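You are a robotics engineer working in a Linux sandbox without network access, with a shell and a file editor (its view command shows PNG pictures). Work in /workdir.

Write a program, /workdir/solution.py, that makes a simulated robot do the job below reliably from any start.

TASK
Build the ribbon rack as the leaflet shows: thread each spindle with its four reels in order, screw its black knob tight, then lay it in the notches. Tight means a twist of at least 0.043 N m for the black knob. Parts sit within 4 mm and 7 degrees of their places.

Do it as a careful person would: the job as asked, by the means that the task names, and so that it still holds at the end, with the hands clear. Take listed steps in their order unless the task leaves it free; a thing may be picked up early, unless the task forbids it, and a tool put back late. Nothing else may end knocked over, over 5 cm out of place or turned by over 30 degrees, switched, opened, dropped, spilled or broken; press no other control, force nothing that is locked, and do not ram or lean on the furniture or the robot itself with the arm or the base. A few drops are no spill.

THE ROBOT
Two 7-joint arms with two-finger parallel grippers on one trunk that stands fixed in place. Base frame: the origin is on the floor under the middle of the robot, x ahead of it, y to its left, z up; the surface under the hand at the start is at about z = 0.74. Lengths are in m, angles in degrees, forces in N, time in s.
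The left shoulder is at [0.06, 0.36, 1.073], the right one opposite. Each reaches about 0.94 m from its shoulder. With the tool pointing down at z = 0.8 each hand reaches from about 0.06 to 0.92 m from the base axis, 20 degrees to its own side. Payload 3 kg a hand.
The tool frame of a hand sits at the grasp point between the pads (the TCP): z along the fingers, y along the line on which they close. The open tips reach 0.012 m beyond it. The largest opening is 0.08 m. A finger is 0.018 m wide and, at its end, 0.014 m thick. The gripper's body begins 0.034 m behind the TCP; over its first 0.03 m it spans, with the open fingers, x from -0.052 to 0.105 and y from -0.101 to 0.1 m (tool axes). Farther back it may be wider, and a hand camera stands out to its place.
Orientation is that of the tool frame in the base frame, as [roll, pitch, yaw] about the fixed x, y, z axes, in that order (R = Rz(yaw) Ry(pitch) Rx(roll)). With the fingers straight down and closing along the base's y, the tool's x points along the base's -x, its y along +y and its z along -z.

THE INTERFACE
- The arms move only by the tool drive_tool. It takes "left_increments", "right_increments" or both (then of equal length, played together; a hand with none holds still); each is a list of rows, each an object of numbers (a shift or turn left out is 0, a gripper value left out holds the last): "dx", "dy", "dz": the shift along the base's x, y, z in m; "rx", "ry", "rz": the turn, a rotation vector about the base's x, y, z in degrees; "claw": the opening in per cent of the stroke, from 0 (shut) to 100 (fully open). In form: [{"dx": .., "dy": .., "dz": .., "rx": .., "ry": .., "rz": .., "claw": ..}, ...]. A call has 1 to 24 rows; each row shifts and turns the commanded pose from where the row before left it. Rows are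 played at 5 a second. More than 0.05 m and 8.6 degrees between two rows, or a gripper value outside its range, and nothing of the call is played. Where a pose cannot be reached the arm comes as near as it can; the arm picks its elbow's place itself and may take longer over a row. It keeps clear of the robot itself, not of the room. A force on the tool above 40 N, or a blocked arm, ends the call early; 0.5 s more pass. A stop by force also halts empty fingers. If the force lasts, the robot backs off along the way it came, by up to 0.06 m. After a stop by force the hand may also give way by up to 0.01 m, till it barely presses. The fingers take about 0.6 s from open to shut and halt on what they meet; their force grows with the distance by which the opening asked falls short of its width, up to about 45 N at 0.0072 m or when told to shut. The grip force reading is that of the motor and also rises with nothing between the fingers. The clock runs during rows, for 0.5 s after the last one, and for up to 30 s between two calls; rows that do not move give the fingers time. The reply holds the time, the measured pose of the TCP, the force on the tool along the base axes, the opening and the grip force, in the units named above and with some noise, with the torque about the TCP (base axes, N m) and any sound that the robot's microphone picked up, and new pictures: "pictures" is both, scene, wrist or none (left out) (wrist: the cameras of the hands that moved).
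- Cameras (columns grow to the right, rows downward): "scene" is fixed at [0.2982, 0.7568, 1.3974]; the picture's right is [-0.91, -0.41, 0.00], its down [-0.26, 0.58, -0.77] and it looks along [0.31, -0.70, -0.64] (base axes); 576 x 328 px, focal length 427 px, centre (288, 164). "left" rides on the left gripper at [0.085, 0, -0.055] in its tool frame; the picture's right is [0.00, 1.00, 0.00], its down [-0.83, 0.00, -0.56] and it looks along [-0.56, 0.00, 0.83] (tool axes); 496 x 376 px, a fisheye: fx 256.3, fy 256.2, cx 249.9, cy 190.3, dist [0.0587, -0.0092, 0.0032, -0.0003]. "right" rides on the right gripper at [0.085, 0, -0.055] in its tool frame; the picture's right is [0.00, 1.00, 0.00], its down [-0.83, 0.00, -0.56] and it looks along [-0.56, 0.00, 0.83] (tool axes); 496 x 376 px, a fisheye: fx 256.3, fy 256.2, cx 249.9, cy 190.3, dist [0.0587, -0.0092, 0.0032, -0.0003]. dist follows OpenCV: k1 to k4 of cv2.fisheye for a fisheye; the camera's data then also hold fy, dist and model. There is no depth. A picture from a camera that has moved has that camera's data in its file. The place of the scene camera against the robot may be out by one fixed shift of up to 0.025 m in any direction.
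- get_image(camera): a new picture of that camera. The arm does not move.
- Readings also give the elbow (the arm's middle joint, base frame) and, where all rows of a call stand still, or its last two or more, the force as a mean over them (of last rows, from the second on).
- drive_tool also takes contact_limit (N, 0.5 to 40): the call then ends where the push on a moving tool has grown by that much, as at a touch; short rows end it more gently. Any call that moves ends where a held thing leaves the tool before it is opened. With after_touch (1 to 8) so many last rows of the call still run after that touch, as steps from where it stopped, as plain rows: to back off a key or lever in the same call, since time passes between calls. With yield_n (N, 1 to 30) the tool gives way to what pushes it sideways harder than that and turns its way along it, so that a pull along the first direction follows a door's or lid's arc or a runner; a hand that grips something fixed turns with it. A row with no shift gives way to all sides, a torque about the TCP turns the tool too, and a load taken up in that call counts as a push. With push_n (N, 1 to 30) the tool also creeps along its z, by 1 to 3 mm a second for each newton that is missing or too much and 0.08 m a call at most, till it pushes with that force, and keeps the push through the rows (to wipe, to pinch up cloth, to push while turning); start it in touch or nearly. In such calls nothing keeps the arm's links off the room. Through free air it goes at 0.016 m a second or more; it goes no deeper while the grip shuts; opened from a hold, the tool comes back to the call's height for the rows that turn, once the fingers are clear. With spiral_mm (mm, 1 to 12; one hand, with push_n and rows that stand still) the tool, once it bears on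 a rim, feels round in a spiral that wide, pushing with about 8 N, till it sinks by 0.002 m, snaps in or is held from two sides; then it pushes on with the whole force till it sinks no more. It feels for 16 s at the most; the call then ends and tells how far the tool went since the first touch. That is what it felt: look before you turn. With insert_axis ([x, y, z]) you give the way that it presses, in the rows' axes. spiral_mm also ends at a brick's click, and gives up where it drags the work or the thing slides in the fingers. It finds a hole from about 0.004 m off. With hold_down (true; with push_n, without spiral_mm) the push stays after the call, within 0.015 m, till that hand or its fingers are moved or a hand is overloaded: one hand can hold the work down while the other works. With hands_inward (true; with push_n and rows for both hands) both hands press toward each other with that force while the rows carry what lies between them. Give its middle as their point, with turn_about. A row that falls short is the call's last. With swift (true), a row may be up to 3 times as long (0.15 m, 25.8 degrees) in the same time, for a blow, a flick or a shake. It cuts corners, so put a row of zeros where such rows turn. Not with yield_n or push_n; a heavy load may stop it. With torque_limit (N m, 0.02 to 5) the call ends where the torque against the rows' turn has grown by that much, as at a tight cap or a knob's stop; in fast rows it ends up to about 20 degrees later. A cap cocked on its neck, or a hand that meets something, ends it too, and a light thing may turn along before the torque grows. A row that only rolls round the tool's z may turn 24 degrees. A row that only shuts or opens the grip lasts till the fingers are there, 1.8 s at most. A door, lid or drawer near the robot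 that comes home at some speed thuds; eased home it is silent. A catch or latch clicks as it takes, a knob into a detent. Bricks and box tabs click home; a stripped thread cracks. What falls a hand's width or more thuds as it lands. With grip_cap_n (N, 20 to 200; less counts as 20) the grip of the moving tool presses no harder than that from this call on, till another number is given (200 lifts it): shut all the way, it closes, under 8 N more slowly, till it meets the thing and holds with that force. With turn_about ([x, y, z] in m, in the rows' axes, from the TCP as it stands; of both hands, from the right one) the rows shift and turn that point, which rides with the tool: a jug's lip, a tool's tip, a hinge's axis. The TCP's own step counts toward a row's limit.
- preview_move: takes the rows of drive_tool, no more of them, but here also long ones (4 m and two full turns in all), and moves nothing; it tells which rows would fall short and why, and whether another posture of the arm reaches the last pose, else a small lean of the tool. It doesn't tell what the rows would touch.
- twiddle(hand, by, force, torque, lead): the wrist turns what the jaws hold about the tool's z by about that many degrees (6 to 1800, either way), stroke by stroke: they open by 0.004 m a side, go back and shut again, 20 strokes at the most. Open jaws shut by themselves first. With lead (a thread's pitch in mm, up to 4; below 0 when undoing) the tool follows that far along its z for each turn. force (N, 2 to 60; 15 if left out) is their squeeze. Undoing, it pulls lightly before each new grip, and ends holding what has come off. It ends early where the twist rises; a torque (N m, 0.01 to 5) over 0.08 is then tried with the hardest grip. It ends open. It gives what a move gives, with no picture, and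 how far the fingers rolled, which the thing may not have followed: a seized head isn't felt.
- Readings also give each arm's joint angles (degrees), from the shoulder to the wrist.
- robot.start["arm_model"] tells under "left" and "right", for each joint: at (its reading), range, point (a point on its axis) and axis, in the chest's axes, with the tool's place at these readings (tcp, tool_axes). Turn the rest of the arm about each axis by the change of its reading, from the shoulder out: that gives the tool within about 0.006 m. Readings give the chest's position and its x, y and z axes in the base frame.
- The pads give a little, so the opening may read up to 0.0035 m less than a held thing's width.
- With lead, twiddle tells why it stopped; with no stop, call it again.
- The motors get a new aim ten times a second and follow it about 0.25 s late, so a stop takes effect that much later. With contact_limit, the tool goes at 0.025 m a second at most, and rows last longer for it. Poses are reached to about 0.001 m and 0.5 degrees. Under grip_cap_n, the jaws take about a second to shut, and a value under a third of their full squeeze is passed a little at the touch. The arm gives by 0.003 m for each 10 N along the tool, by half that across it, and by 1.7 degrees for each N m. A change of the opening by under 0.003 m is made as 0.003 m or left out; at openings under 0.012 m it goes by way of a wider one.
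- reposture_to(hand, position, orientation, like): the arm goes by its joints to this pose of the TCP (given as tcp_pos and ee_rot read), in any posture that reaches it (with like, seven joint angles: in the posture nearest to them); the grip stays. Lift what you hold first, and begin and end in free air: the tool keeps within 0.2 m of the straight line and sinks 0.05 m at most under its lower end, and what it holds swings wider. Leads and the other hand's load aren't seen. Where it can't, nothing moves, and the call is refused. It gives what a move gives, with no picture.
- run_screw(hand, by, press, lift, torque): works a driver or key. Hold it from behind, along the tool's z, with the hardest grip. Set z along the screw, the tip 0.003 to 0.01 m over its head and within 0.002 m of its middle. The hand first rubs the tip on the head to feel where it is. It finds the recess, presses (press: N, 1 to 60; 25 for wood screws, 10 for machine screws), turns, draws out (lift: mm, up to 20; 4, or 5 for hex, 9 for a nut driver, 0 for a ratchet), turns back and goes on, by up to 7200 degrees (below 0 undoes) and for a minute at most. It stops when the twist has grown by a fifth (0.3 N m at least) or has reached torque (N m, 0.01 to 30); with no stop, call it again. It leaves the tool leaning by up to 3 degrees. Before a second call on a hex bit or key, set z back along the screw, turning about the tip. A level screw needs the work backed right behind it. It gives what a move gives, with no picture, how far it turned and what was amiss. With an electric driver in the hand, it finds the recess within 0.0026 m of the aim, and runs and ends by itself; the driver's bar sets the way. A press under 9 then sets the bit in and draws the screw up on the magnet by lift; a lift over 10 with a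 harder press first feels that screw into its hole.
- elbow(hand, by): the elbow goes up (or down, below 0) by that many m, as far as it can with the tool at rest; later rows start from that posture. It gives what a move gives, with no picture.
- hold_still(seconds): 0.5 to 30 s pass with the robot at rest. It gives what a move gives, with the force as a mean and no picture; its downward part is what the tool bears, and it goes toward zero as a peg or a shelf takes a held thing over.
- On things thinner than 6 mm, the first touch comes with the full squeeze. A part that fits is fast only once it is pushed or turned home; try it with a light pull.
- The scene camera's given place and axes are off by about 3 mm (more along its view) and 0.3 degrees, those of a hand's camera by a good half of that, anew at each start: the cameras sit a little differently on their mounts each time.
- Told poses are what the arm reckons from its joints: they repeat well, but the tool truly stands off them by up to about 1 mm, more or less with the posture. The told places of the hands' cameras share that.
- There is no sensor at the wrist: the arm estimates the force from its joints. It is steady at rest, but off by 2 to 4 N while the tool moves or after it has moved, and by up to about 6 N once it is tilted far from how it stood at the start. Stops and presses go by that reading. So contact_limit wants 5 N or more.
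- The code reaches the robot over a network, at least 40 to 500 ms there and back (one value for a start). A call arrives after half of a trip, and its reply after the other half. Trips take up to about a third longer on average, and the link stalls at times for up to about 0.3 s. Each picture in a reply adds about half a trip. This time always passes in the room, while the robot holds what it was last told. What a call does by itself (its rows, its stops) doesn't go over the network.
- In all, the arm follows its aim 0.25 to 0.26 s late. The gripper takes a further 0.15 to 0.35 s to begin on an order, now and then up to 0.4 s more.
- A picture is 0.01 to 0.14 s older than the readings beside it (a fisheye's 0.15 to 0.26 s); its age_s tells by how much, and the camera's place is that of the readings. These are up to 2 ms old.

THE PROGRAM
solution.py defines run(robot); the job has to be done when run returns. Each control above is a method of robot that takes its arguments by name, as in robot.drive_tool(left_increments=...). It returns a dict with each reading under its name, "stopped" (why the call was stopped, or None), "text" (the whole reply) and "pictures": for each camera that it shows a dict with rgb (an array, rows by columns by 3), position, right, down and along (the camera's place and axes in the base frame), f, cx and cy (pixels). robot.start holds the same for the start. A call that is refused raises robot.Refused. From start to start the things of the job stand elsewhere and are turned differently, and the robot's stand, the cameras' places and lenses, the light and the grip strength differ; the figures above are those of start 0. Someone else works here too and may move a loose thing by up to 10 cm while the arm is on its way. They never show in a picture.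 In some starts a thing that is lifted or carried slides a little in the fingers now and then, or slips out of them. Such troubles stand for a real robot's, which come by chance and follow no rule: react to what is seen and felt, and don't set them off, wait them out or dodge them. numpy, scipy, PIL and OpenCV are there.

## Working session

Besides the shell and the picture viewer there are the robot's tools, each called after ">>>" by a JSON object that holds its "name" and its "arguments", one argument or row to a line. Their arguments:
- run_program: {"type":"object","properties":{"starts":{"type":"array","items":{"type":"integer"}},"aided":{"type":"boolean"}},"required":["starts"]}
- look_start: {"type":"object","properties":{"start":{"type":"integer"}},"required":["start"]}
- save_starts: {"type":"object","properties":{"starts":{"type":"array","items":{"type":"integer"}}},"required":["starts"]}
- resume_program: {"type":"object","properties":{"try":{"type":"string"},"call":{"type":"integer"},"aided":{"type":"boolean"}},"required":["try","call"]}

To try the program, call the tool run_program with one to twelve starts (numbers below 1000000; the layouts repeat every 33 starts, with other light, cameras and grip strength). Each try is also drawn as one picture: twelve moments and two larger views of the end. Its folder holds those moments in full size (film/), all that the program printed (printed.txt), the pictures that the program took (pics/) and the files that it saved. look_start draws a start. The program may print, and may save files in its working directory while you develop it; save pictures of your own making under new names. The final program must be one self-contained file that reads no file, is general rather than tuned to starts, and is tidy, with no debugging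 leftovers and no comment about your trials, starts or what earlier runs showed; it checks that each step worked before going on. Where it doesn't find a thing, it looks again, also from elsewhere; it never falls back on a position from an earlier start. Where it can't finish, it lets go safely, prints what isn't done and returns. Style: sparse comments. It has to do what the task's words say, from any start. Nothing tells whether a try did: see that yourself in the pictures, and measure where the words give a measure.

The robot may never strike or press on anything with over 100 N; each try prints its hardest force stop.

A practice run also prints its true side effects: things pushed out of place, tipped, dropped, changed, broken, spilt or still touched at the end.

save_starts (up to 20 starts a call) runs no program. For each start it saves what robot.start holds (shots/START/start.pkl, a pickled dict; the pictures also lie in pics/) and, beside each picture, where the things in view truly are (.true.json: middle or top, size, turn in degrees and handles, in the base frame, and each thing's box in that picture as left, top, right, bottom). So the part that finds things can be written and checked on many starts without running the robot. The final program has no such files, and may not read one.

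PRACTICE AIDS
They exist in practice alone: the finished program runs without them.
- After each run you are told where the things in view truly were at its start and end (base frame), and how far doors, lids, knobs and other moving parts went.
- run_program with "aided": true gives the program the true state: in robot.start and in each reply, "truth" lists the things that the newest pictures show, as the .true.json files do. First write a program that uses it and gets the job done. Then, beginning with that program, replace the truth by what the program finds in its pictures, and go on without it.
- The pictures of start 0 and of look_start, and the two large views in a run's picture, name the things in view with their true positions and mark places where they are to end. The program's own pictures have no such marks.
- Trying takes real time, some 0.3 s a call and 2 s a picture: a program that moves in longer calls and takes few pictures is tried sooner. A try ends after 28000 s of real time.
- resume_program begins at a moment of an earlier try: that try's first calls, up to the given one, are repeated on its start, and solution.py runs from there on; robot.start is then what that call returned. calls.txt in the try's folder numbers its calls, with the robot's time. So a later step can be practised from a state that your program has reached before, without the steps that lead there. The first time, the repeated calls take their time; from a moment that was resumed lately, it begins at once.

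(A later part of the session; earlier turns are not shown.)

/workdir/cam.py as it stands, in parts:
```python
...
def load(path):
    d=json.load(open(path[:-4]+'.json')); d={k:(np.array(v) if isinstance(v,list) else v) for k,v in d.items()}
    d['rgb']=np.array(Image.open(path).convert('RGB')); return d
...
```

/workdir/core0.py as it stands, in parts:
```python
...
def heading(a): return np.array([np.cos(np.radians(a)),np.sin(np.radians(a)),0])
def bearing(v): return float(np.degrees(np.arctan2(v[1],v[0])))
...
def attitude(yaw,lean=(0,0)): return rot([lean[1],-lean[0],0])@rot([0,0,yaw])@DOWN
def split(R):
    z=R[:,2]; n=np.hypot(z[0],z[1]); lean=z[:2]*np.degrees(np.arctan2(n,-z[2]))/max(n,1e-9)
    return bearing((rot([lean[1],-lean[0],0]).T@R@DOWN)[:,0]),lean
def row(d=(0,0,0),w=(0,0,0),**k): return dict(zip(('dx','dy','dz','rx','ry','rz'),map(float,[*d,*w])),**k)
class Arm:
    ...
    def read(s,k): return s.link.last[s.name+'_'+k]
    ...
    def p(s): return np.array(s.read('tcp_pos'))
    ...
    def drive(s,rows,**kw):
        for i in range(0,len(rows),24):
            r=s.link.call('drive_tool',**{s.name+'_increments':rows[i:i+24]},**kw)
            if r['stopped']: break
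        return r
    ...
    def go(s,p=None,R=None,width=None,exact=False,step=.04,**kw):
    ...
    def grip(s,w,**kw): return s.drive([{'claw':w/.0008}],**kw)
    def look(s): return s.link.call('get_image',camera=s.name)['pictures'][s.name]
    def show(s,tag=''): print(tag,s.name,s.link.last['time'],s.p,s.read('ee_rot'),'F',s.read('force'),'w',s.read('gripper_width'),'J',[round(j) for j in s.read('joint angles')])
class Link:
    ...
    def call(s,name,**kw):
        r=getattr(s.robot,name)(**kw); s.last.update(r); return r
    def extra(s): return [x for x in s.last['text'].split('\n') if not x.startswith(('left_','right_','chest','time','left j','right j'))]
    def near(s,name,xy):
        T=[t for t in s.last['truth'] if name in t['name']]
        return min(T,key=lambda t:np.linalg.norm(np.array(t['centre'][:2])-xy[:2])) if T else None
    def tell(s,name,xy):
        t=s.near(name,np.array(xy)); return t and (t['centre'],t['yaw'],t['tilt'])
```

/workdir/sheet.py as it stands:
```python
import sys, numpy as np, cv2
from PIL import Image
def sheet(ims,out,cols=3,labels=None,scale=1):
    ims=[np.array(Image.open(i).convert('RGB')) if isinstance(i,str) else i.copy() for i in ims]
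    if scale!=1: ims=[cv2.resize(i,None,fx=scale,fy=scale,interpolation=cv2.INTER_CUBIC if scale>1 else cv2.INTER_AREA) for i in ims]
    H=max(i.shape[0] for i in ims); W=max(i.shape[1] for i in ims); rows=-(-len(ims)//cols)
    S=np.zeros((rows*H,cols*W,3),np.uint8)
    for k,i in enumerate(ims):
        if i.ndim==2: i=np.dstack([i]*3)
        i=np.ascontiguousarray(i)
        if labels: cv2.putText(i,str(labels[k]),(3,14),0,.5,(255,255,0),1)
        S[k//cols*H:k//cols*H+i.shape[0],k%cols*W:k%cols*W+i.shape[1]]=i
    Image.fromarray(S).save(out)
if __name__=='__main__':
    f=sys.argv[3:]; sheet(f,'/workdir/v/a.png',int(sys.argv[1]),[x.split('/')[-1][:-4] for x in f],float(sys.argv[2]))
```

>>> {"name": "resume_program", "arguments": {
  "try": "runs/010_start0",
  "call": 68,
  "aided": true
}}

```text
start 0: the program ran to its end; ended at 412 s after 218 calls; force stops 0; side effects: none; picture: runs/011_start0/film.png
truly, at the start (base frame, m): rack base middle [0.616, 0.216, 0.747], turned 8.0 degrees; notched cheek middle [0.749, 0.45, 0.783], turned -95.0 degrees; notched cheek middle [0.744, 0.397, 0.783], turned -95.0 degrees; wooden spindle middle [0.766, 0.084, 0.807], turned 10.0 degrees; red ribbon reel middle [0.762, -0.127, 0.752], turned -57.0 degrees; orange ribbon reel middle [0.743, -0.049, 0.752], turned 87.0 degrees; yellow ribbon reel middle [0.499, 0.046, 0.752], turned -175.0 degrees; green ribbon reel middle [0.648, 0.059, 0.752], turned 41.0 degrees; wooden spindle middle [0.566, 0.35, 0.807], turned 152.0 degrees; teal ribbon reel middle [0.574, -0.043, 0.752], turned 148.0 degrees; blue ribbon reel middle [0.526, -0.175, 0.752], turned 7.0 degrees; purple ribbon reel middle [0.829, 0.17, 0.752], turned -45.0 degrees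; pink ribbon reel middle [0.671, -0.14, 0.752], turned -145.0 degrees; black knob middle [0.799, 0.258, 0.755], turned -168.0 degrees; black knob middle [0.497, 0.381, 0.755], turned -86.0 degrees; cheek block middle [0.747, 0.424, 0.748], turned -95.0 degrees
truly, at the end (base frame, m): rack base middle [0.616, 0.216, 0.747], turned 8.0 degrees; notched cheek middle [0.558, 0.207, 0.781], turned -172.0 degrees; notched cheek middle [0.675, 0.224, 0.781], turned -172.0 degrees; wooden spindle middle [0.766, 0.084, 0.807], turned 10.0 degrees; red ribbon reel middle [0.527, -0.111, 0.781], turned 98.0 degrees; orange ribbon reel middle [0.527, -0.11, 0.805], turned -117.0 degrees; yellow ribbon reel middle [0.527, -0.11, 0.829], turned -19.0 degrees; green ribbon reel middle [0.527, -0.11, 0.853], turned -163.0 degrees; wooden spindle middle [0.527, -0.11, 0.807], turned -80.0 degrees; teal ribbon reel middle [0.574, -0.043, 0.752], turned 148.0 degrees; blue ribbon reel middle [0.526, -0.175, 0.752], turned 7.0 degrees; purple ribbon reel middle [0.829, 0.17, 0.752], turned -45.0 degrees; pink ribbon reel middle [0.671, -0.14, 0.752], turned -145.0 degrees; black knob middle [0.799, 0.258, 0.755], turned -168.0 degrees; black knob middle [0.527, -0.11, 0.884], turned 121.0 degrees; cheek block middle [0.746, 0.423, 0.748], turned -95.0 degrees
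set left 103.2 [ 0.5299 -0.1103  0.8502] [-179.9, -0.1, 150.4] F [-0.9, 1.4, 3.3] w 0.0099 J [30, 38, 17, 100, -15, 44, 24]
([0.528, -0.11, 0.807], 123.0, 0)
[]
([0.528, -0.11, 0.781], -57.0, 0) ([0.528, -0.11, 0.807], 123.0, 0)
[]
([0.528, -0.11, 0.805], 87.0, 0) ([0.528, -0.11, 0.807], 123.0, 0)
[]
([0.528, -0.11, 0.829], -176.0, 0) ([0.528, -0.11, 0.807], 123.0, 0)
[]
([0.528, -0.11, 0.853], 41.0, 0) ([0.528, -0.11, 0.807], 123.0, 0)
0 [-1.8, 2.4, 11.6] [-0.85, 0.74, 9.84] [ 0.5281 -0.1105  0.8979] ([0.528, -0.11, 0.888], 60.0, 0) ([0.528, -0.11, 0.807], 121.0, 0) ['taken']
1 [-0.8, 0.5, 8.6] [-0.51, 0.5, 6.94] [ 0.5282 -0.1104  0.8967] ([0.528, -0.108, 0.887], 120.0, 0) ([0.528, -0.108, 0.807], 121.0, 0) ['taken']
2 [-2.1, 1.2, 11.3] [-0.01, 0.91, 9.47] [ 0.5289 -0.1098  0.8962] ([0.528, -0.11, 0.887], -180.0, 0) ([0.528, -0.11, 0.807], 117.0, 0) ['taken']
3 [-0.1, 1.2, 10.8] [0.06, 0.33, 9.67] [ 0.5281 -0.1106  0.8954] ([0.528, -0.11, 0.886], -120.0, 0) ([0.528, -0.11, 0.807], 115.0, 0) ['taken']
4 [-1.8, 0.9, 9.2] [-0.82, 0.64, 9.9] [ 0.5287 -0.1103  0.8955] ([0.527, -0.11, 0.885], -60.0, 0) ([0.527, -0.11, 0.807], 114.0, 0) ['taken']
5 [-1.7, 1.0, 10.9] [-0.6, 1.5, 9.43] [ 0.5285 -0.1101  0.8949] ([0.527, -0.11, 0.884], 0.0, 0) ([0.527, -0.11, 0.807], 112.0, 0) ['taken']
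6 [-2.7, 1.1, 13.0] [-1.12, -0.13, 12.22] [ 0.5284 -0.1105  0.8945] ([0.528, -0.11, 0.884], 60.0, 0) ([0.528, -0.11, 0.807], -140.0, 0) ['taken']
7 [-0.8, 2.0, 12.1] [-1.82, 0.18, 13.44] [ 0.528  -0.1107  0.8945] ([0.527, -0.11, 0.884], 121.0, 0) ([0.527, -0.11, 0.807], -80.0, 0) ['taken']
```

```bash
cd /workdir
tail -2 runs/011_start0/calls.txt
cat > ex9.py <<'E'
def run(robot):
    k=Link(robot); L=Arm(k,'left'); Rt=Arm(k,'right')
    park=lambda A:(A.go([*A.p[:2],max(A.p[2],.97)]),A.go([.42,.58*A.side,1.0],attitude(0)))
    W=np.array([.527,-.11,0]); phi=60; d=heading(phi)
    R=attitude(phi)
    Rt.go(W+UP*.96,R,width=.05); Rt.look(); Rt.go(W+UP*.897,R,exact=True); Rt.grip(0); Rt.go(W+UP*1.04); Rt.look()
    M=np.array([.55,0,.96]); a=(UP-d)/2**.5; z=-(UP+d)/2**.5
    Rt.go(M+a*.08,attitude(phi,45*d[:2]),exact=True); Rt.show('give'); Rt.look(); print(k.tell('spindle',M),k.tell('knob',M))
    RL=attitude(phi,-45*d[:2])
    L.go(M-z*.09+[0,.1,.05],RL,width=.075); L.go(M-z*.07,RL); L.show('pre'); L.look(); L.go(M-z*.006,RL,exact=True,step=.02); L.show('at'); L.look(); Rt.look(); k.call('get_image',camera='scene')
    L.grip(0); L.show('grip'); Rt.show(); Rt.grip(.05); Rt.go(M+a*.14); L.look(); Rt.look(); print(k.tell('spindle',M),k.tell('knob',M),k.tell('orange',M),k.tell('yellow',M))
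    park(Rt)
    u=heading(8); v=heading(98); B=np.array([.616,.216,0])-v*.034; R=attitude(188)
    L.go(B+UP*.93,R); L.show('over'); L.look(); L.go(B+UP*.85,R,exact=True); L.look(); print(k.tell('spindle',B),k.tell('knob',B),k.tell('orange',B),k.tell('yellow',B))
    s=np.array(k.near('spindle',B)['centre'])+u*.013; e=(B-s)*[1,1,0]; print(e)
    L.go(B+e+UP*.85,R,exact=True); L.look(); L.go(B+e+UP*.795,R,contact_limit=6); L.show('down'); L.look(); print(k.tell('spindle',B))
    L.grip(.056); L.go(B+e+UP*.9); L.look();print(k.tell('spindle',B),k.tell('knob',B),k.tell('orange',B),k.tell('yellow',B))
    park(L)
E
cat core0.py ex9.py > solution.py
```

```text
285 407.8 s drive_tool
286 412.3 s drive_tool
```

>>> {"name": "resume_program", "arguments": {
  "try": "runs/011_start0",
  "call": 286,
  "aided": true
}}

```text
start 0: the program ran to its end; ended at 482 s after 51 calls; force stops 0; side effects: none; picture: runs/012_start0/film.png
truly, at the start (base frame, m): rack base middle [0.616, 0.216, 0.747], turned 8.0 degrees; notched cheek middle [0.749, 0.45, 0.783], turned -95.0 degrees; notched cheek middle [0.744, 0.397, 0.783], turned -95.0 degrees; wooden spindle middle [0.766, 0.084, 0.807], turned 10.0 degrees; red ribbon reel middle [0.762, -0.127, 0.752], turned -57.0 degrees; orange ribbon reel middle [0.743, -0.049, 0.752], turned 87.0 degrees; yellow ribbon reel middle [0.499, 0.046, 0.752], turned -175.0 degrees; green ribbon reel middle [0.648, 0.059, 0.752], turned 41.0 degrees; wooden spindle middle [0.566, 0.35, 0.807], turned 152.0 degrees; teal ribbon reel middle [0.574, -0.043, 0.752], turned 148.0 degrees; blue ribbon reel middle [0.526, -0.175, 0.752], turned 7.0 degrees; purple ribbon reel middle [0.829, 0.17, 0.752], turned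 -45.0 degrees; pink ribbon reel middle [0.671, -0.14, 0.752], turned -145.0 degrees; black knob middle [0.799, 0.258, 0.755], turned -168.0 degrees; black knob middle [0.497, 0.381, 0.755], turned -86.0 degrees; cheek block middle [0.747, 0.424, 0.748], turned -95.0 degrees
truly, at the end (base frame, m): rack base middle [0.616, 0.216, 0.747], turned 8.0 degrees; notched cheek middle [0.558, 0.207, 0.781], turned -172.0 degrees; notched cheek middle [0.675, 0.224, 0.781], turned -172.0 degrees; wooden spindle middle [0.766, 0.084, 0.807], turned 10.0 degrees; red ribbon reel middle [0.584, 0.176, 0.795], turned -82.0 degrees; orange ribbon reel middle [0.61, 0.18, 0.795], turned 99.0 degrees; yellow ribbon reel middle [0.634, 0.183, 0.795], turned 98.0 degrees; green ribbon reel middle [0.658, 0.186, 0.795], turned -83.0 degrees; wooden spindle middle [0.609, 0.18, 0.796], turned 98.0 degrees; teal ribbon reel middle [0.574, -0.043, 0.752], turned 148.0 degrees; blue ribbon reel middle [0.526, -0.175, 0.752], turned 7.0 degrees; purple ribbon reel middle [0.829, 0.17, 0.752], turned -45.0 degrees; pink ribbon reel middle [0.671, -0.14, 0.752], turned -145.0 degrees; black knob middle [0.799, 0.258, 0.755], turned -168.0 degrees; black knob middle [0.685, 0.19, 0.796], turned -82.0 degrees; cheek block middle [0.746, 0.423, 0.748], turned -95.0 degrees
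give right 429.9 [ 0.521  -0.0492  1.0167] [-179.9, 45.0, -120.2] F [-4.1, -0.6, -0.4] w 0.0287 J [40, -2, -3, 138, 84, 16, -101]
([0.554, 0.006, 0.953], -70.0, 45) ([0.526, -0.041, 1.007], 128.0, 45)
pre left 435.4 [0.575  0.0429 1.0096] [-179.8, -44.9, -120.0] F [0.6, -0.3, -0.2] w 0.0746 J [20, 18, -1, 107, 47, 72, 57]
at left 440.5 [0.5524 0.0038 0.9645] [179.5, -45.0, -119.6] F [1.6, -0.2, 1.0] w 0.0746 J [23, 21, 2, 110, 50, 65, 56]
grip left 443.3 [0.5519 0.0037 0.9645] [179.5, -45.0, -119.6] F [3.6, -0.1, 0.9] w 0.0488 J [23, 21, 2, 110, 50, 65, 56]
 right 443.3 [ 0.5206 -0.0493  1.0166] [179.9, 44.9, -120.2] F [-5.6, -0.8, -0.8] w 0.0287 J [40, -2, -3, 138, 84, 16, -100]
([0.553, 0.007, 0.949], -70.0, 45) ([0.525, -0.04, 1.004], 129.0, 45) ([0.553, 0.006, 0.951], -117.0, 45) ([0.544, -0.009, 0.967], -23.0, 45)
over left 459.2 [0.6224 0.1819 0.9282] [-179.8, -0.1, 7.9] F [-0.7, 0.5, 1.2] w 0.0488 J [7, 18, 11, 118, -5, 45, -151]
([0.607, 0.181, 0.843], 97.0, 90) ([0.684, 0.19, 0.843], -83.0, 90) ([0.608, 0.181, 0.844], 95.0, 90) ([0.632, 0.184, 0.844], 97.0, 90)
[ 0.0008584  -0.00047836 -0.        ]
SHORT left [0.622 0.182 0.795] [0.6221 0.1815 0.8013] stopped in row 3 (left hand): the force on the tool changed by as much as was asked; the commanded pose now lies on the row's line, as far along as the tool got ["stopped in row 3 (left hand): the force on the tool changed by as much as was asked; the commanded pose now lies on the row's line, as far along as the tool got"]
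down left 471.7 [0.6221 0.1815 0.8013] [179.9, -0.2, 8.0] F [-1.0, 1.3, 1.3] w 0.0488 J [10, 32, 8, 118, -8, 30, -149]
([0.609, 0.18, 0.796], 98.0, 90)
([0.609, 0.18, 0.796], 98.0, 90) ([0.685, 0.19, 0.796], -82.0, 90) ([0.61, 0.18, 0.795], 99.0, 90) ([0.634, 0.183, 0.795], 98.0, 90)
```

```bash
cd /workdir; python3 sheet.py 4 0.9 $(ls runs/012_start0/pics/*.png | tail -13 | head -12)
```

```text
(no output)
```

View /workdir/v/a.png

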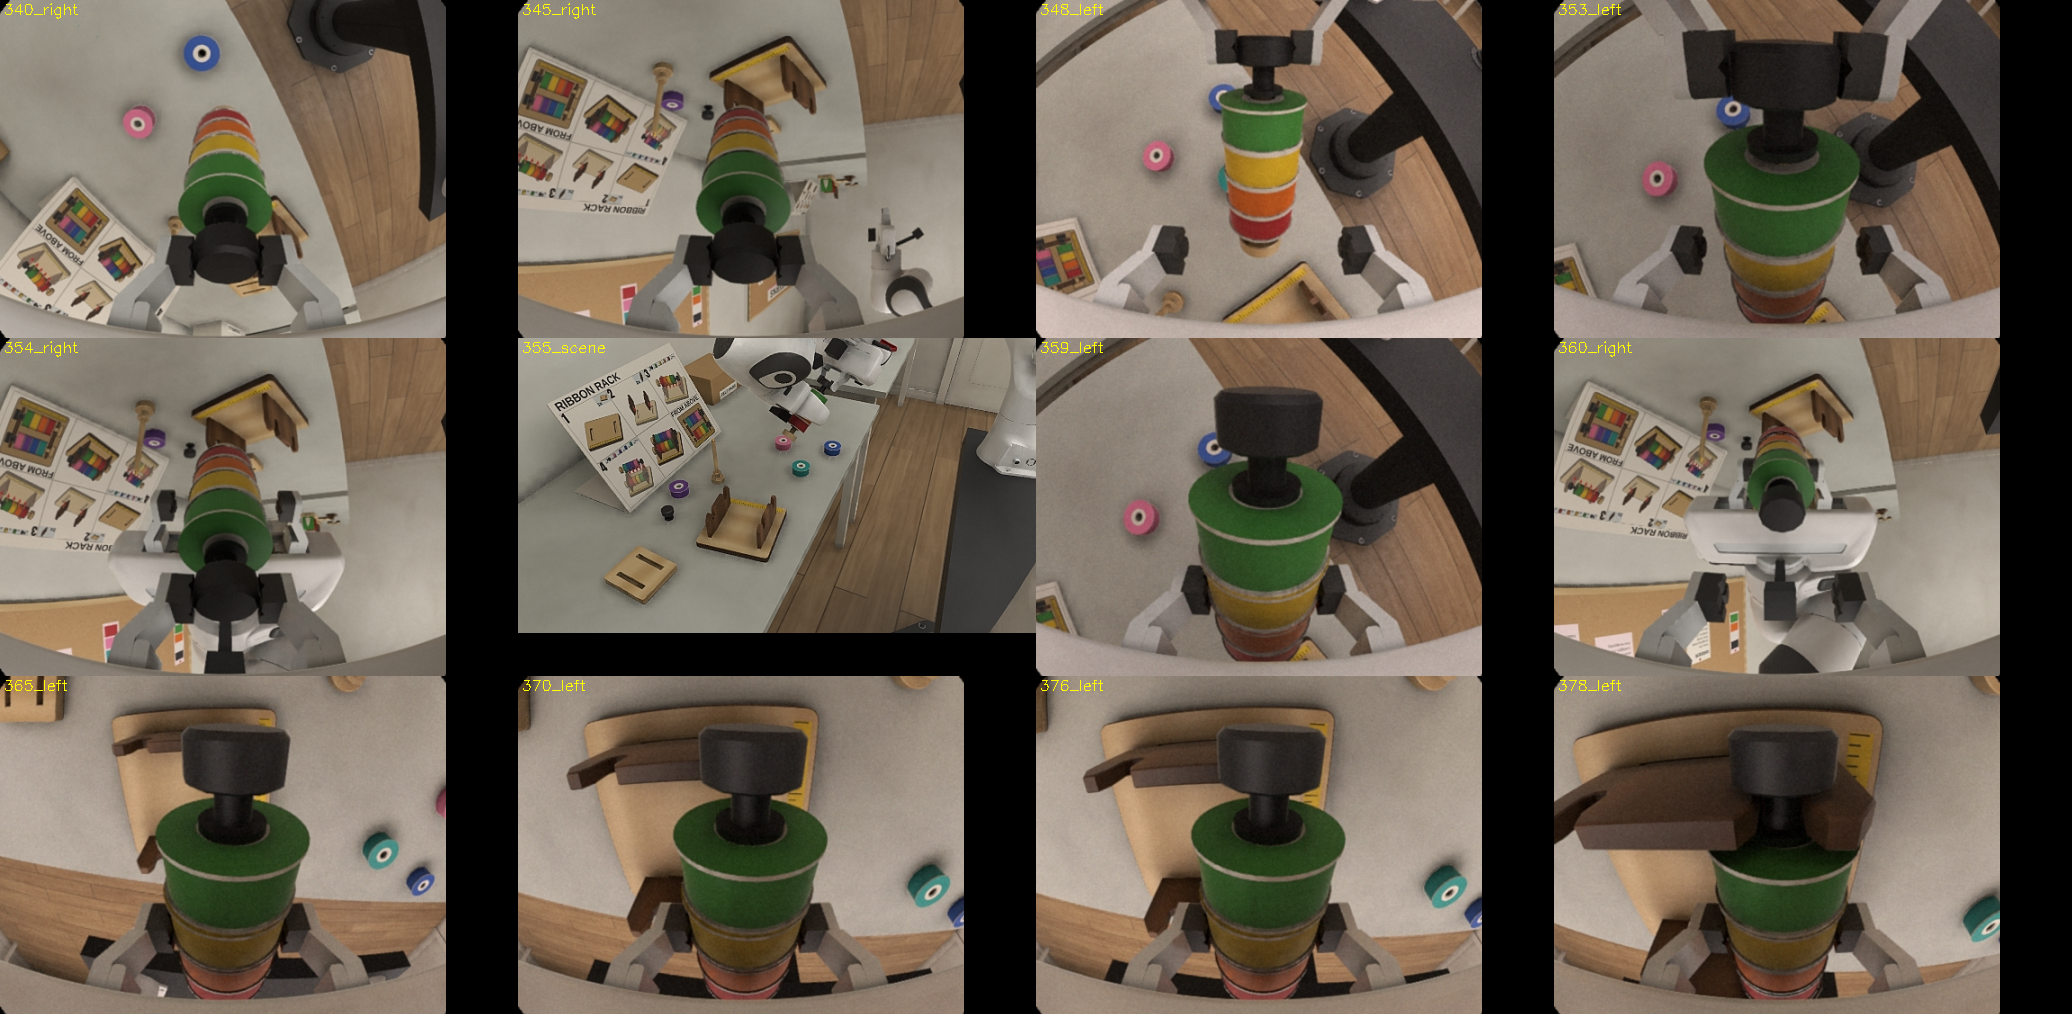

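```bash
cd /workdir
cat > ex10.py <<'E'
LOG=[]
def snap(A,tag):
    p=A.look(); LOG.append(dict(tag=tag,hand=A.name,pic=p,p=A.p,R=A.R,width=A.read('gripper_width'),truth=A.link.last['truth'],time=A.link.last['time']))
def note(A,tag):
    LOG.append(dict(tag=tag,hand=A.name,p=A.p,R=A.R,width=A.read('gripper_width'),truth=A.link.last.get('truth'),time=A.link.last['time'],extra=A.link.extra()))
def run(robot):
    k=Link(robot); L=Arm(k,'left'); Rt=Arm(k,'right')
    park=lambda A:(A.go([*A.p[:2],max(A.p[2],.97)]),A.go([.42,.58*A.side,1.0],attitude(0)))
    W=[]
    def merge():
        for t in k.last['truth']:
            same=[o for o in W if o['name']==t['name']]
            n=2 if any(x in t['name'] for x in ('knob','spindle','notched')) else 1
            d=[np.linalg.norm(np.array(o['centre'])-t['centre']) for o in same]
            if len(same)<n and (not d or min(d)>.01): W.append(dict(t))
            elif n==1 or min(d)<.01: same[int(np.argmin(d))].update(t)
    try:
        park(Rt); park(L)
        for A in (Rt,L):
            s=A.side
            for x,y,z in ((.55,.42,1.02),(.72,.40,1.0),(.70,.12,1.0),(.55,.12,1.02)):
                A.go([x,y*s,z],attitude(0)); A.drive([row()]); snap(A,'survey'); merge()
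            c=min((np.array(t['centre']) for t in W if 'reel' in t['name']),key=lambda c:np.linalg.norm(c[:2]-[.6,.1*s]))
            c=np.array([min(c[0],.64),max(c[1]*s,0)*s,0]); az=bearing(c-A.shoulder)
            for dy,z,l in ((90,.93,0),(0,.93,0),(-90,.93,0),(-180,.93,0),(-180,.96,25),(-90,1.02,0),(0,.96,-20)):
                y=az+s*dy; A.go(c+UP*z+heading(y)*(0 if z<.95 else -.02),attitude(y,heading(az)[:2]*l)); A.drive([row()]); snap(A,'calib')
            park(A)
        for A in (L,Rt):
            for t in W:
                n=t['name']; c=np.array(t['centre'])*[1,1,0]
                if 'base' in n or 'block' in n or (c[1]>0.05)!=(A is L) or np.linalg.norm((c-A.shoulder)[:2])>.77: continue
                z,w={'reel':(.76,.07),'knob':(.766,.05),'spindle':(.85,.03),'cheek':(.806,.03)}[n.split()[-1]]
                others=[np.array(o['centre'][:2])-c[:2] for o in W if o is not t and ('spindle' in o['name'] or 'notched' in o['name'])]
                def room(y):
                    q=np.array([[d@heading(y)[:2],d@heading(y+90)[:2]] for d in others])
                    return np.min(np.maximum(np.minimum(np.abs(q[:,0])-.04,9),np.abs(q[:,1])-.11).clip(max=.2)*((q[:,0]>0)|(np.abs(q[:,1])>.04)|(q[:,0]<-.14)))
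                y=t['yaw']+90 if 'notched' in n else max(range(-40,41,10),key=lambda y:min(room(y),.05)-abs(y)*1e-5)
                if 'notched' not in n and 'spindle' not in n and room(y)<.03: continue
                R=attitude(y)
                A.go(c+UP*.97,R,width=w); A.go(c+UP*max(z+.06,.89),R); snap(A,'hover '+n)
                o=k.near(n,c); c2=np.array(o['centre'])*[1,1,0] if o else c+9
                if np.linalg.norm(c2-c)>.004: print('MOVED',n,c,c2,k.last['time']); A.go(c+UP*.97); merge(); continue
                if A.go(c+UP*z,R,exact=True)['stopped']: A.go(c+UP*.97); continue
                A.grip(0); snap(A,'grip '+n)
                for i,(p,Q) in enumerate(((c+UP*(z+.04),R),(c+UP*(z+.17),R),(c+UP*(z+.17)+(np.array([.6,.2*A.side,0])-c)*.7,attitude(y-60*A.side)),(c+UP*(z+.17),R))):
                    r=A.go(p,Q); note(A,'carry%d '%i+n)
                    if r['stopped']: break
                snap(A,'held '+n)
                if A.read('gripper_width')>.004 and not r['stopped']:
                    A.go(c+UP*(z+.015),R,exact=True); A.go(c+UP*(z+.0005),R,contact_limit=7)
                A.grip(w); A.go(c+UP*.97); snap(A,'after '+n)
            park(A)
    finally:
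        pickle.dump(LOG,open('log.pkl','wb'))
E
cat core0.py ex10.py > solution.py
```

```text
(no output)
```

>>> {"name": "run_program", "arguments": {
  "starts": [1,2,4,5,6,7],
  "aided": true
}}

```text
start 1: the program ran to its end; ended at 370 s after 308 calls; force stops 0; side effects: none; picture: runs/013_start1/film.png
truly, at the start (base frame, m): rack base middle [0.571, 0.125, 0.747], turned -174.0 degrees; notched cheek middle [0.793, 0.291, 0.783], turned -90.0 degrees; notched cheek middle [0.793, 0.237, 0.783], turned -90.0 degrees; wooden spindle middle [0.863, 0.358, 0.807], turned 149.0 degrees; red ribbon reel middle [0.518, -0.176, 0.752], turned 68.0 degrees; orange ribbon reel middle [0.628, -0.154, 0.752], turned 74.0 degrees; yellow ribbon reel middle [0.677, -0.07, 0.752], turned -110.0 degrees; green ribbon reel middle [0.792, -0.043, 0.752], turned 124.0 degrees; wooden spindle middle [0.796, 0.052, 0.807], turned -15.0 degrees; teal ribbon reel middle [0.681, -0.337, 0.752], turned 159.0 degrees; blue ribbon reel middle [0.721, 0.125, 0.752], turned -116.0 degrees; purple ribbon reel middle [0.552, -0.26, 0.752], turned -23.0 degrees; pink ribbon reel middle [0.521, -0.018, 0.752], turned -160.0 degrees; black knob middle [0.607, 0.35, 0.755], turned -149.0 degrees; black knob middle [0.787, 0.416, 0.755], turned 125.0 degrees
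truly, at the end (base frame, m): rack base middle [0.571, 0.125, 0.747], turned -174.0 degrees; notched cheek middle [0.792, 0.291, 0.783], turned -90.0 degrees; notched cheek middle [0.793, 0.237, 0.783], turned -90.0 degrees; wooden spindle middle [0.863, 0.358, 0.807], turned 149.0 degrees; red ribbon reel middle [0.518, -0.176, 0.752], turned 68.0 degrees; orange ribbon reel middle [0.626, -0.15, 0.752], turned 75.0 degrees; yellow ribbon reel middle [0.677, -0.071, 0.752], turned -108.0 degrees; green ribbon reel middle [0.792, -0.043, 0.752], turned 124.0 degrees; wooden spindle middle [0.796, 0.052, 0.807], turned -15.0 degrees; teal ribbon reel middle [0.681, -0.338, 0.752], turned 159.0 degrees; blue ribbon reel middle [0.721, 0.125, 0.752], turned -116.0 degrees; purple ribbon reel middle [0.552, -0.26, 0.752], turned -19.0 degrees; pink ribbon reel middle [0.521, -0.019, 0.752], turned -161.0 degrees; black knob middle [0.607, 0.35, 0.755], turned -148.0 degrees; black knob middle [0.788, 0.416, 0.755], turned 125.0 degrees
SHORT left [0.787 0.416 0.766] [0.7874 0.4161 0.7688] stopped in row 2 (left hand): the force on the tool changed by as much as was asked; the commanded pose now lies on the row's line, as far along as the tool got ["stopped in row 2 (left hand): the force on the tool changed by as much as was asked; the commanded pose now lies on the row's line, as far along as the tool got"]
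SHORT right [ 0.628 -0.154  0.93 ] [ 0.6273 -0.1545  0.9282] stopped in row 5 (right hand): the held thing left the tool; the commanded pose is now the measured one ['heard: thud', 'stopped in row 5 (right hand): the held thing left the tool; the commanded pose is now the measured one']

start 2: the program ran to its end; ended at 395 s after 296 calls; force stops 0; side effects: none; picture: runs/013_start2/film.png
truly, at the start (base frame, m): rack base middle [0.614, 0.074, 0.747], turned 101.0 degrees; notched cheek middle [0.731, 0.319, 0.783], turned -89.0 degrees; notched cheek middle [0.733, 0.265, 0.783], turned -89.0 degrees; wooden spindle middle [0.546, 0.225, 0.807], turned 118.0 degrees; red ribbon reel middle [0.823, -0.037, 0.752], turned -87.0 degrees; orange ribbon reel middle [0.569, -0.165, 0.752], turned -176.0 degrees; yellow ribbon reel middle [0.588, -0.34, 0.752], turned -91.0 degrees; green ribbon reel middle [0.649, -0.118, 0.752], turned -9.0 degrees; wooden spindle middle [0.839, 0.411, 0.807], turned -106.0 degrees; teal ribbon reel middle [0.8, -0.142, 0.752], turned 71.0 degrees; blue ribbon reel middle [0.673, -0.242, 0.752], turned -9.0 degrees; purple ribbon reel middle [0.517, -0.092, 0.752], turned 77.0 degrees; pink ribbon reel middle [0.785, 0.088, 0.752], turned 28.0 degrees; black knob middle [0.701, 0.428, 0.755], turned -87.0 degrees; black knob middle [0.516, 0.361, 0.755], turned 90.0 degrees; cheek block middle [0.732, 0.292, 0.748], turned -89.0 degrees
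truly, at the end (base frame, m): rack base middle [0.614, 0.074, 0.747], turned 101.0 degrees; notched cheek middle [0.732, 0.319, 0.783], turned -89.0 degrees; notched cheek middle [0.733, 0.265, 0.783], turned -89.0 degrees; wooden spindle middle [0.547, 0.225, 0.807], turned 119.0 degrees; red ribbon reel middle [0.823, -0.037, 0.752], turned -87.0 degrees; orange ribbon reel middle [0.568, -0.165, 0.752], turned -176.0 degrees; yellow ribbon reel middle [0.587, -0.34, 0.752], turned -92.0 degrees; green ribbon reel middle [0.65, -0.118, 0.752], turned -9.0 degrees; wooden spindle middle [0.839, 0.411, 0.807], turned -106.0 degrees; teal ribbon reel middle [0.8, -0.142, 0.752], turned 71.0 degrees; blue ribbon reel middle [0.673, -0.242, 0.752], turned -9.0 degrees; purple ribbon reel middle [0.517, -0.092, 0.752], turned 76.0 degrees; pink ribbon reel middle [0.785, 0.088, 0.752], turned 28.0 degrees; black knob middle [0.701, 0.428, 0.755], turned -86.0 degrees; black knob middle [0.517, 0.361, 0.755], turned 90.0 degrees

start 4: the program ran to its end; ended at 391 s after 309 calls; force stops 0; side effects: none; picture: runs/013_start4/film.png
truly, at the start (base frame, m): rack base middle [0.667, 0.163, 0.747], turned -81.0 degrees; notched cheek middle [0.676, 0.375, 0.783], turned -111.0 degrees; notched cheek middle [0.657, 0.325, 0.783], turned -111.0 degrees; wooden spindle middle [0.535, 0.045, 0.807], turned 7.0 degrees; red ribbon reel middle [0.814, 0.217, 0.752], turned 84.0 degrees; orange ribbon reel middle [0.675, 0.007, 0.752], turned -31.0 degrees; yellow ribbon reel middle [0.788, -0.151, 0.752], turned -10.0 degrees; green ribbon reel middle [0.814, 0.099, 0.752], turned 25.0 degrees; wooden spindle middle [0.495, 0.306, 0.807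], turned 164.0 degrees; teal ribbon reel middle [0.677, -0.276, 0.752], turned -147.0 degrees; blue ribbon reel middle [0.54, -0.052, 0.752], turned 54.0 degrees; purple ribbon reel middle [0.576, -0.163, 0.752], turned 154.0 degrees; pink ribbon reel middle [0.521, 0.178, 0.752], turned 123.0 degrees; black knob middle [0.541, 0.418, 0.755], turned 140.0 degrees; black knob middle [0.556, 0.355, 0.755], turned 58.0 degrees; cheek block middle [0.667, 0.35, 0.748], turned -111.0 degrees
truly, at the end (base frame, m): rack base middle [0.667, 0.163, 0.747], turned -81.0 degrees; notched cheek middle [0.676, 0.376, 0.783], turned -111.0 degrees; notched cheek middle [0.657, 0.324, 0.783], turned -111.0 degrees; wooden spindle middle [0.533, 0.046, 0.807], turned 10.0 degrees; red ribbon reel middle [0.814, 0.217, 0.752], turned 84.0 degrees; orange ribbon reel middle [0.675, 0.007, 0.752], turned -28.0 degrees; yellow ribbon reel middle [0.787, -0.151, 0.752], turned -10.0 degrees; green ribbon reel middle [0.814, 0.099, 0.752], turned 25.0 degrees; wooden spindle middle [0.495, 0.306, 0.807], turned 165.0 degrees; teal ribbon reel middle [0.679, -0.275, 0.752], turned -147.0 degrees; blue ribbon reel middle [0.54, -0.052, 0.752], turned 54.0 degrees; purple ribbon reel middle [0.576, -0.163, 0.752], turned 154.0 degrees; pink ribbon reel middle [0.521, 0.178, 0.752], turned 123.0 degrees; black knob middle [0.54, 0.417, 0.755], turned 148.0 degrees; black knob middle [0.556, 0.355, 0.755], turned 58.0 degrees; cheek block middle [0.667, 0.35, 0.748], turned -111.0 degrees

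start 5: the program ran to its end; ended at 501 s after 333 calls; force stops 0; side effects: none; picture: runs/013_start5/film.png
truly, at the start (base frame, m): rack base middle [0.633, -0.002, 0.747], turned 175.0 degrees; notched cheek middle [0.617, 0.207, 0.783], turned -66.0 degrees; notched cheek middle [0.639, 0.158, 0.783], turned -66.0 degrees; wooden spindle middle [0.545, 0.326, 0.807], turned -11.0 degrees; red ribbon reel middle [0.59, -0.254, 0.752], turned 101.0 degrees; orange ribbon reel middle [0.588, -0.144, 0.752], turned 59.0 degrees; yellow ribbon reel middle [0.7, -0.18, 0.752], turned 160.0 degrees; green ribbon reel middle [0.81, -0.22, 0.752], turned -86.0 degrees; wooden spindle middle [0.77, 0.204, 0.807], turned -151.0 degrees; teal ribbon reel middle [0.629, -0.413, 0.752], turned -72.0 degrees; blue ribbon reel middle [0.824, -0.013, 0.752], turned -34.0 degrees; purple ribbon reel middle [0.826, -0.105, 0.752], turned 101.0 degrees; pink ribbon reel middle [0.513, -0.332, 0.752], turned -20.0 degrees; black knob middle [0.826, 0.287, 0.755], turned 121.0 degrees; black knob middle [0.504, 0.046, 0.755], turned 96.0 degrees; cheek block middle [0.628, 0.182, 0.748], turned -66.0 degrees
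truly, at the end (base frame, m): rack base middle [0.633, -0.002, 0.747], turned 175.0 degrees; notched cheek middle [0.617, 0.207, 0.783], turned -66.0 degrees; notched cheek middle [0.639, 0.158, 0.783], turned -66.0 degrees; wooden spindle middle [0.544, 0.326, 0.807], turned -11.0 degrees; red ribbon reel middle [0.59, -0.254, 0.752], turned 101.0 degrees; orange ribbon reel middle [0.587, -0.144, 0.752], turned 59.0 degrees; yellow ribbon reel middle [0.7, -0.18, 0.752], turned 160.0 degrees; green ribbon reel middle [0.81, -0.22, 0.752], turned -86.0 degrees; wooden spindle middle [0.77, 0.204, 0.807], turned -152.0 degrees; teal ribbon reel middle [0.684, -0.487, 0.752], turned -73.0 degrees; blue ribbon reel middle [0.824, -0.013, 0.752], turned -34.0 degrees; purple ribbon reel middle [0.826, -0.105, 0.752], turned 101.0 degrees; pink ribbon reel middle [0.513, -0.333, 0.752], turned -20.0 degrees; black knob middle [0.826, 0.287, 0.755], turned 121.0 degrees; black knob middle [0.504, 0.047, 0.755], turned 97.0 degrees

start 6: the program ran to its end; ended at 536 s after 362 calls; force stops 0; side effects: none; picture: runs/013_start6/film.png
truly, at the start (base frame, m): rack base middle [0.68, -0.01, 0.747], turned -90.0 degrees; notched cheek middle [0.753, 0.206, 0.783], turned -112.0 degrees; notched cheek middle [0.733, 0.156, 0.783], turned -112.0 degrees; wooden spindle middle [0.538, 0.266, 0.807], turned -127.0 degrees; red ribbon reel middle [0.573, -0.38, 0.752], turned -109.0 degrees; orange ribbon reel middle [0.824, -0.278, 0.752], turned -139.0 degrees; yellow ribbon reel middle [0.625, -0.264, 0.752], turned 17.0 degrees; green ribbon reel middle [0.816, -0.044, 0.752], turned -34.0 degrees; wooden spindle middle [0.529, 0.057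, 0.807], turned 128.0 degrees; teal ribbon reel middle [0.696, -0.165, 0.752], turned -78.0 degrees; blue ribbon reel middle [0.563, -0.145, 0.752], turned 68.0 degrees; purple ribbon reel middle [0.727, -0.354, 0.752], turned -108.0 degrees; pink ribbon reel middle [0.787, -0.167, 0.752], turned -32.0 degrees; black knob middle [0.6, 0.139, 0.755], turned -176.0 degrees; black knob middle [0.548, -0.052, 0.755], turned 56.0 degrees; cheek block middle [0.743, 0.181, 0.748], turned -112.0 degrees
truly, at the end (base frame, m): rack base middle [0.68, -0.01, 0.747], turned -90.0 degrees; notched cheek middle [0.752, 0.206, 0.783], turned -112.0 degrees; notched cheek middle [0.733, 0.156, 0.783], turned -112.0 degrees; wooden spindle middle [0.539, 0.267, 0.807], turned -129.0 degrees; red ribbon reel middle [0.573, -0.38, 0.752], turned -109.0 degrees; orange ribbon reel middle [0.823, -0.277, 0.752], turned -139.0 degrees; yellow ribbon reel middle [0.625, -0.264, 0.752], turned 17.0 degrees; green ribbon reel middle [0.816, -0.044, 0.752], turned -34.0 degrees; wooden spindle middle [0.53, 0.058, 0.807], turned 131.0 degrees; teal ribbon reel middle [0.697, -0.164, 0.752], turned -78.0 degrees; blue ribbon reel middle [0.563, -0.145, 0.752], turned 68.0 degrees; purple ribbon reel middle [0.727, -0.354, 0.752], turned -107.0 degrees; pink ribbon reel middle [0.786, -0.167, 0.752], turned -32.0 degrees; black knob middle [0.6, 0.139, 0.755], turned -176.0 degrees; black knob middle [0.548, -0.052, 0.755], turned 56.0 degrees

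start 7: the program ran to its end; ended at 543 s after 334 calls; force stops 0; side effects: none; picture: runs/013_start7/film.png
truly, at the start (base frame, m): rack base middle [0.661, 0.198, 0.747], turned 70.0 degrees; notched cheek middle [0.686, 0.415, 0.783], turned -99.0 degrees; notched cheek middle [0.677, 0.362, 0.783], turned -99.0 degrees; wooden spindle middle [0.502, 0.125, 0.807], turned -26.0 degrees; red ribbon reel middle [0.742, -0.026, 0.752], turned 171.0 degrees; orange ribbon reel middle [0.626, -0.054, 0.752], turned -137.0 degrees; yellow ribbon reel middle [0.642, 0.035, 0.752], turned 130.0 degrees; green ribbon reel middle [0.822, 0.055, 0.752], turned 158.0 degrees; wooden spindle middle [0.619, 0.54, 0.807], turned -62.0 degrees; teal ribbon reel middle [0.737, -0.125, 0.752], turned 15.0 degrees; blue ribbon reel middle [0.519, 0.371, 0.752], turned -105.0 degrees; purple ribbon reel middle [0.514, -0.159, 0.752], turned -36.0 degrees; pink ribbon reel middle [0.547, 0.025, 0.752], turned 174.0 degrees; black knob middle [0.519, 0.251, 0.755], turned -30.0 degrees; black knob middle [0.552, 0.531, 0.755], turned 94.0 degrees; cheek block middle [0.681, 0.389, 0.748], turned -99.0 degrees
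truly, at the end (base frame, m): rack base middle [0.661, 0.198, 0.747], turned 70.0 degrees; notched cheek middle [0.687, 0.414, 0.783], turned -99.0 degrees; notched cheek middle [0.677, 0.361, 0.783], turned -99.0 degrees; wooden spindle middle [0.502, 0.125, 0.807], turned -25.0 degrees; red ribbon reel middle [0.742, -0.026, 0.752], turned 171.0 degrees; orange ribbon reel middle [0.626, -0.054, 0.752], turned -137.0 degrees; yellow ribbon reel middle [0.642, 0.035, 0.752], turned 130.0 degrees; green ribbon reel middle [0.822, 0.055, 0.752], turned 158.0 degrees; wooden spindle middle [0.619, 0.539, 0.807], turned -65.0 degrees; teal ribbon reel middle [0.737, -0.125, 0.752], turned 16.0 degrees; blue ribbon reel middle [0.519, 0.37, 0.752], turned -105.0 degrees; purple ribbon reel middle [0.515, -0.159, 0.752], turned -36.0 degrees; pink ribbon reel middle [0.547, 0.024, 0.752], turned 173.0 degrees; black knob middle [0.519, 0.25, 0.755], turned -35.0 degrees; black knob middle [0.552, 0.531, 0.755], turned 94.0 degrees; cheek block middle [0.681, 0.388, 0.748], turned -99.0 degrees
SHORT left [0.519 0.371 0.76 ] [0.5192 0.3711 0.7688] stopped in row 1 (left hand): the force on the tool changed by as much as was asked; the commanded pose now lies on the row's line, as far along as the tool got ["stopped in row 1 (left hand): the force on the tool changed by as much as was asked; the commanded pose now lies on the row's line, as far along as the tool got"]
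SHORT left [0.519 0.251 0.766] [0.5192 0.2511 0.7692] stopped in row 2 (left hand): the force on the tool changed by as much as was asked; the commanded pose now lies on the row's line, as far along as the tool got ["stopped in row 2 (left hand): the force on the tool changed by as much as was asked; the commanded pose now lies on the row's line, as far along as the tool got"]
```

```bash
cd /workdir; ls runs/*/log.pkl; df -h . | tail -1
```

```text
runs/013_start1/log.pkl
runs/013_start2/log.pkl
runs/013_start4/log.pkl
runs/013_start5/log.pkl
runs/013_start6/log.pkl
runs/013_start7/log.pkl
/dev/vda        252G  1.9G   80G   3% /
```

```bash
cd /workdir; cat > an1.py <<'E'
import pickle, numpy as np, sys, glob
for f in sorted(glob.glob(sys.argv[1])):
    L=pickle.load(open(f,'rb')); print(f); n_=0
    def rel(e,name):
        T=[t for t in e['truth'] or [] if t['name']==name]
        if not T: return None
        t=min(T,key=lambda t:np.linalg.norm(np.array(t['centre'])-e['p'])); return np.r_[(e['R'].T@(np.array(t['centre'])-e['p']))*1e3,t['tilt']]
    for i,e in enumerate(L):
        if e['tag'].startswith('grip'):
            name=e['tag'][5:]; r0=rel(e,name); seq=[]; n_+=1
            for g in L[i+1:]:
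                if g['tag'].startswith('after'): break
                seq.append((g['tag'].split()[0],rel(g,name),g['width'],g['time']))
            if any(r is None or np.abs(r-r0).max()>1.6 for _,r,_,_ in seq[-1:]):
                print('  ',n_,name,e['hand'],e['time'],r0.round(1),[(a,None if r is None else r.round(1).tolist(),w) for a,r,w,t in seq])
    print('   lifts',n_)
E
python3 an1.py 'runs/013_*/log.pkl'; python3 -c "
import pickle
L=pickle.load(open('runs/013_start5/log.pkl','rb'))
last=None
for e in L:
    for t in e['truth'] or []:
        if 'teal' in t['name'] and t['centre'][:2]!=last: print(e['tag'],e['time'],t['centre'],e['p']); last=t['centre'][:2]
"
```

```text
runs/013_start1/log.pkl
   5 black knob left 201.3 [-0.1 -0.2  9.9  0. ] [('carry0', [-0.7, -0.6, 10.9, 1.0], 0.0281), ('carry1', [-0.8, -0.6, 10.8, 0.0], 0.0281), ('carry2', [-0.4, -0.1, 10.2, 1.0], 0.0281), ('carry3', [-0.7, -0.0, 13.4, 0.0], 0.0281), ('held', [-0.7, -0.0, 13.4, 0.0], 0.0281)]
   7 orange ribbon reel right 258.0 [0.7 0.4 7.3 0. ] [('carry0', [0.9, 0.0, 7.5, 1.0], 0.0478), ('carry1', [0.7, 5.4, 176.2, 0.0], 0.0124), ('held', [0.7, 5.4, 176.2, 0.0], 0.0124)]
   lifts 11
runs/013_start2/log.pkl
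   lifts 10
runs/013_start4/log.pkl
   lifts 11
runs/013_start5/log.pkl
   10 teal ribbon reel right 417.1 [-55.6 -73.5   7.9   0. ] [('carry0', [-55.0, -74.6, 48.1, 0.0], 0.0), ('carry1', [-54.4, -74.4, 178.7, 0.0], 0.0), ('carry2', [155.3, -176.7, 176.9, 0.0], 0.0), ('carry3', [-55.5, -73.5, 178.2, 0.0], 0.0), ('held', [-55.5, -73.5, 178.2, 0.0], 0.0)]
   lifts 12
runs/013_start6/log.pkl
   lifts 13
runs/013_start7/log.pkl
   5 blue ribbon reel left 265.1 [ 0.  -1.   8.2  0. ] [('carry0', [-0.4, -0.9, 16.2, 0.0], 0.0479), ('carry1', [-0.6, -0.8, 16.8, 0.0], 0.0477), ('carry2', [-0.3, -0.6, 16.4, 0.0], 0.0477), ('carry3', [-0.2, -1.2, 17.1, 0.0], 0.0477), ('held', [-0.2, -1.2, 17.1, 0.0], 0.0477)]
   lifts 12
survey 11.6 [0.629, -0.413, 0.752] [ 0.5503 -0.4206  1.0199]
grip teal ribbon reel 417.1 [0.684, -0.487, 0.752] [ 0.6285 -0.4135  0.76  ]
```

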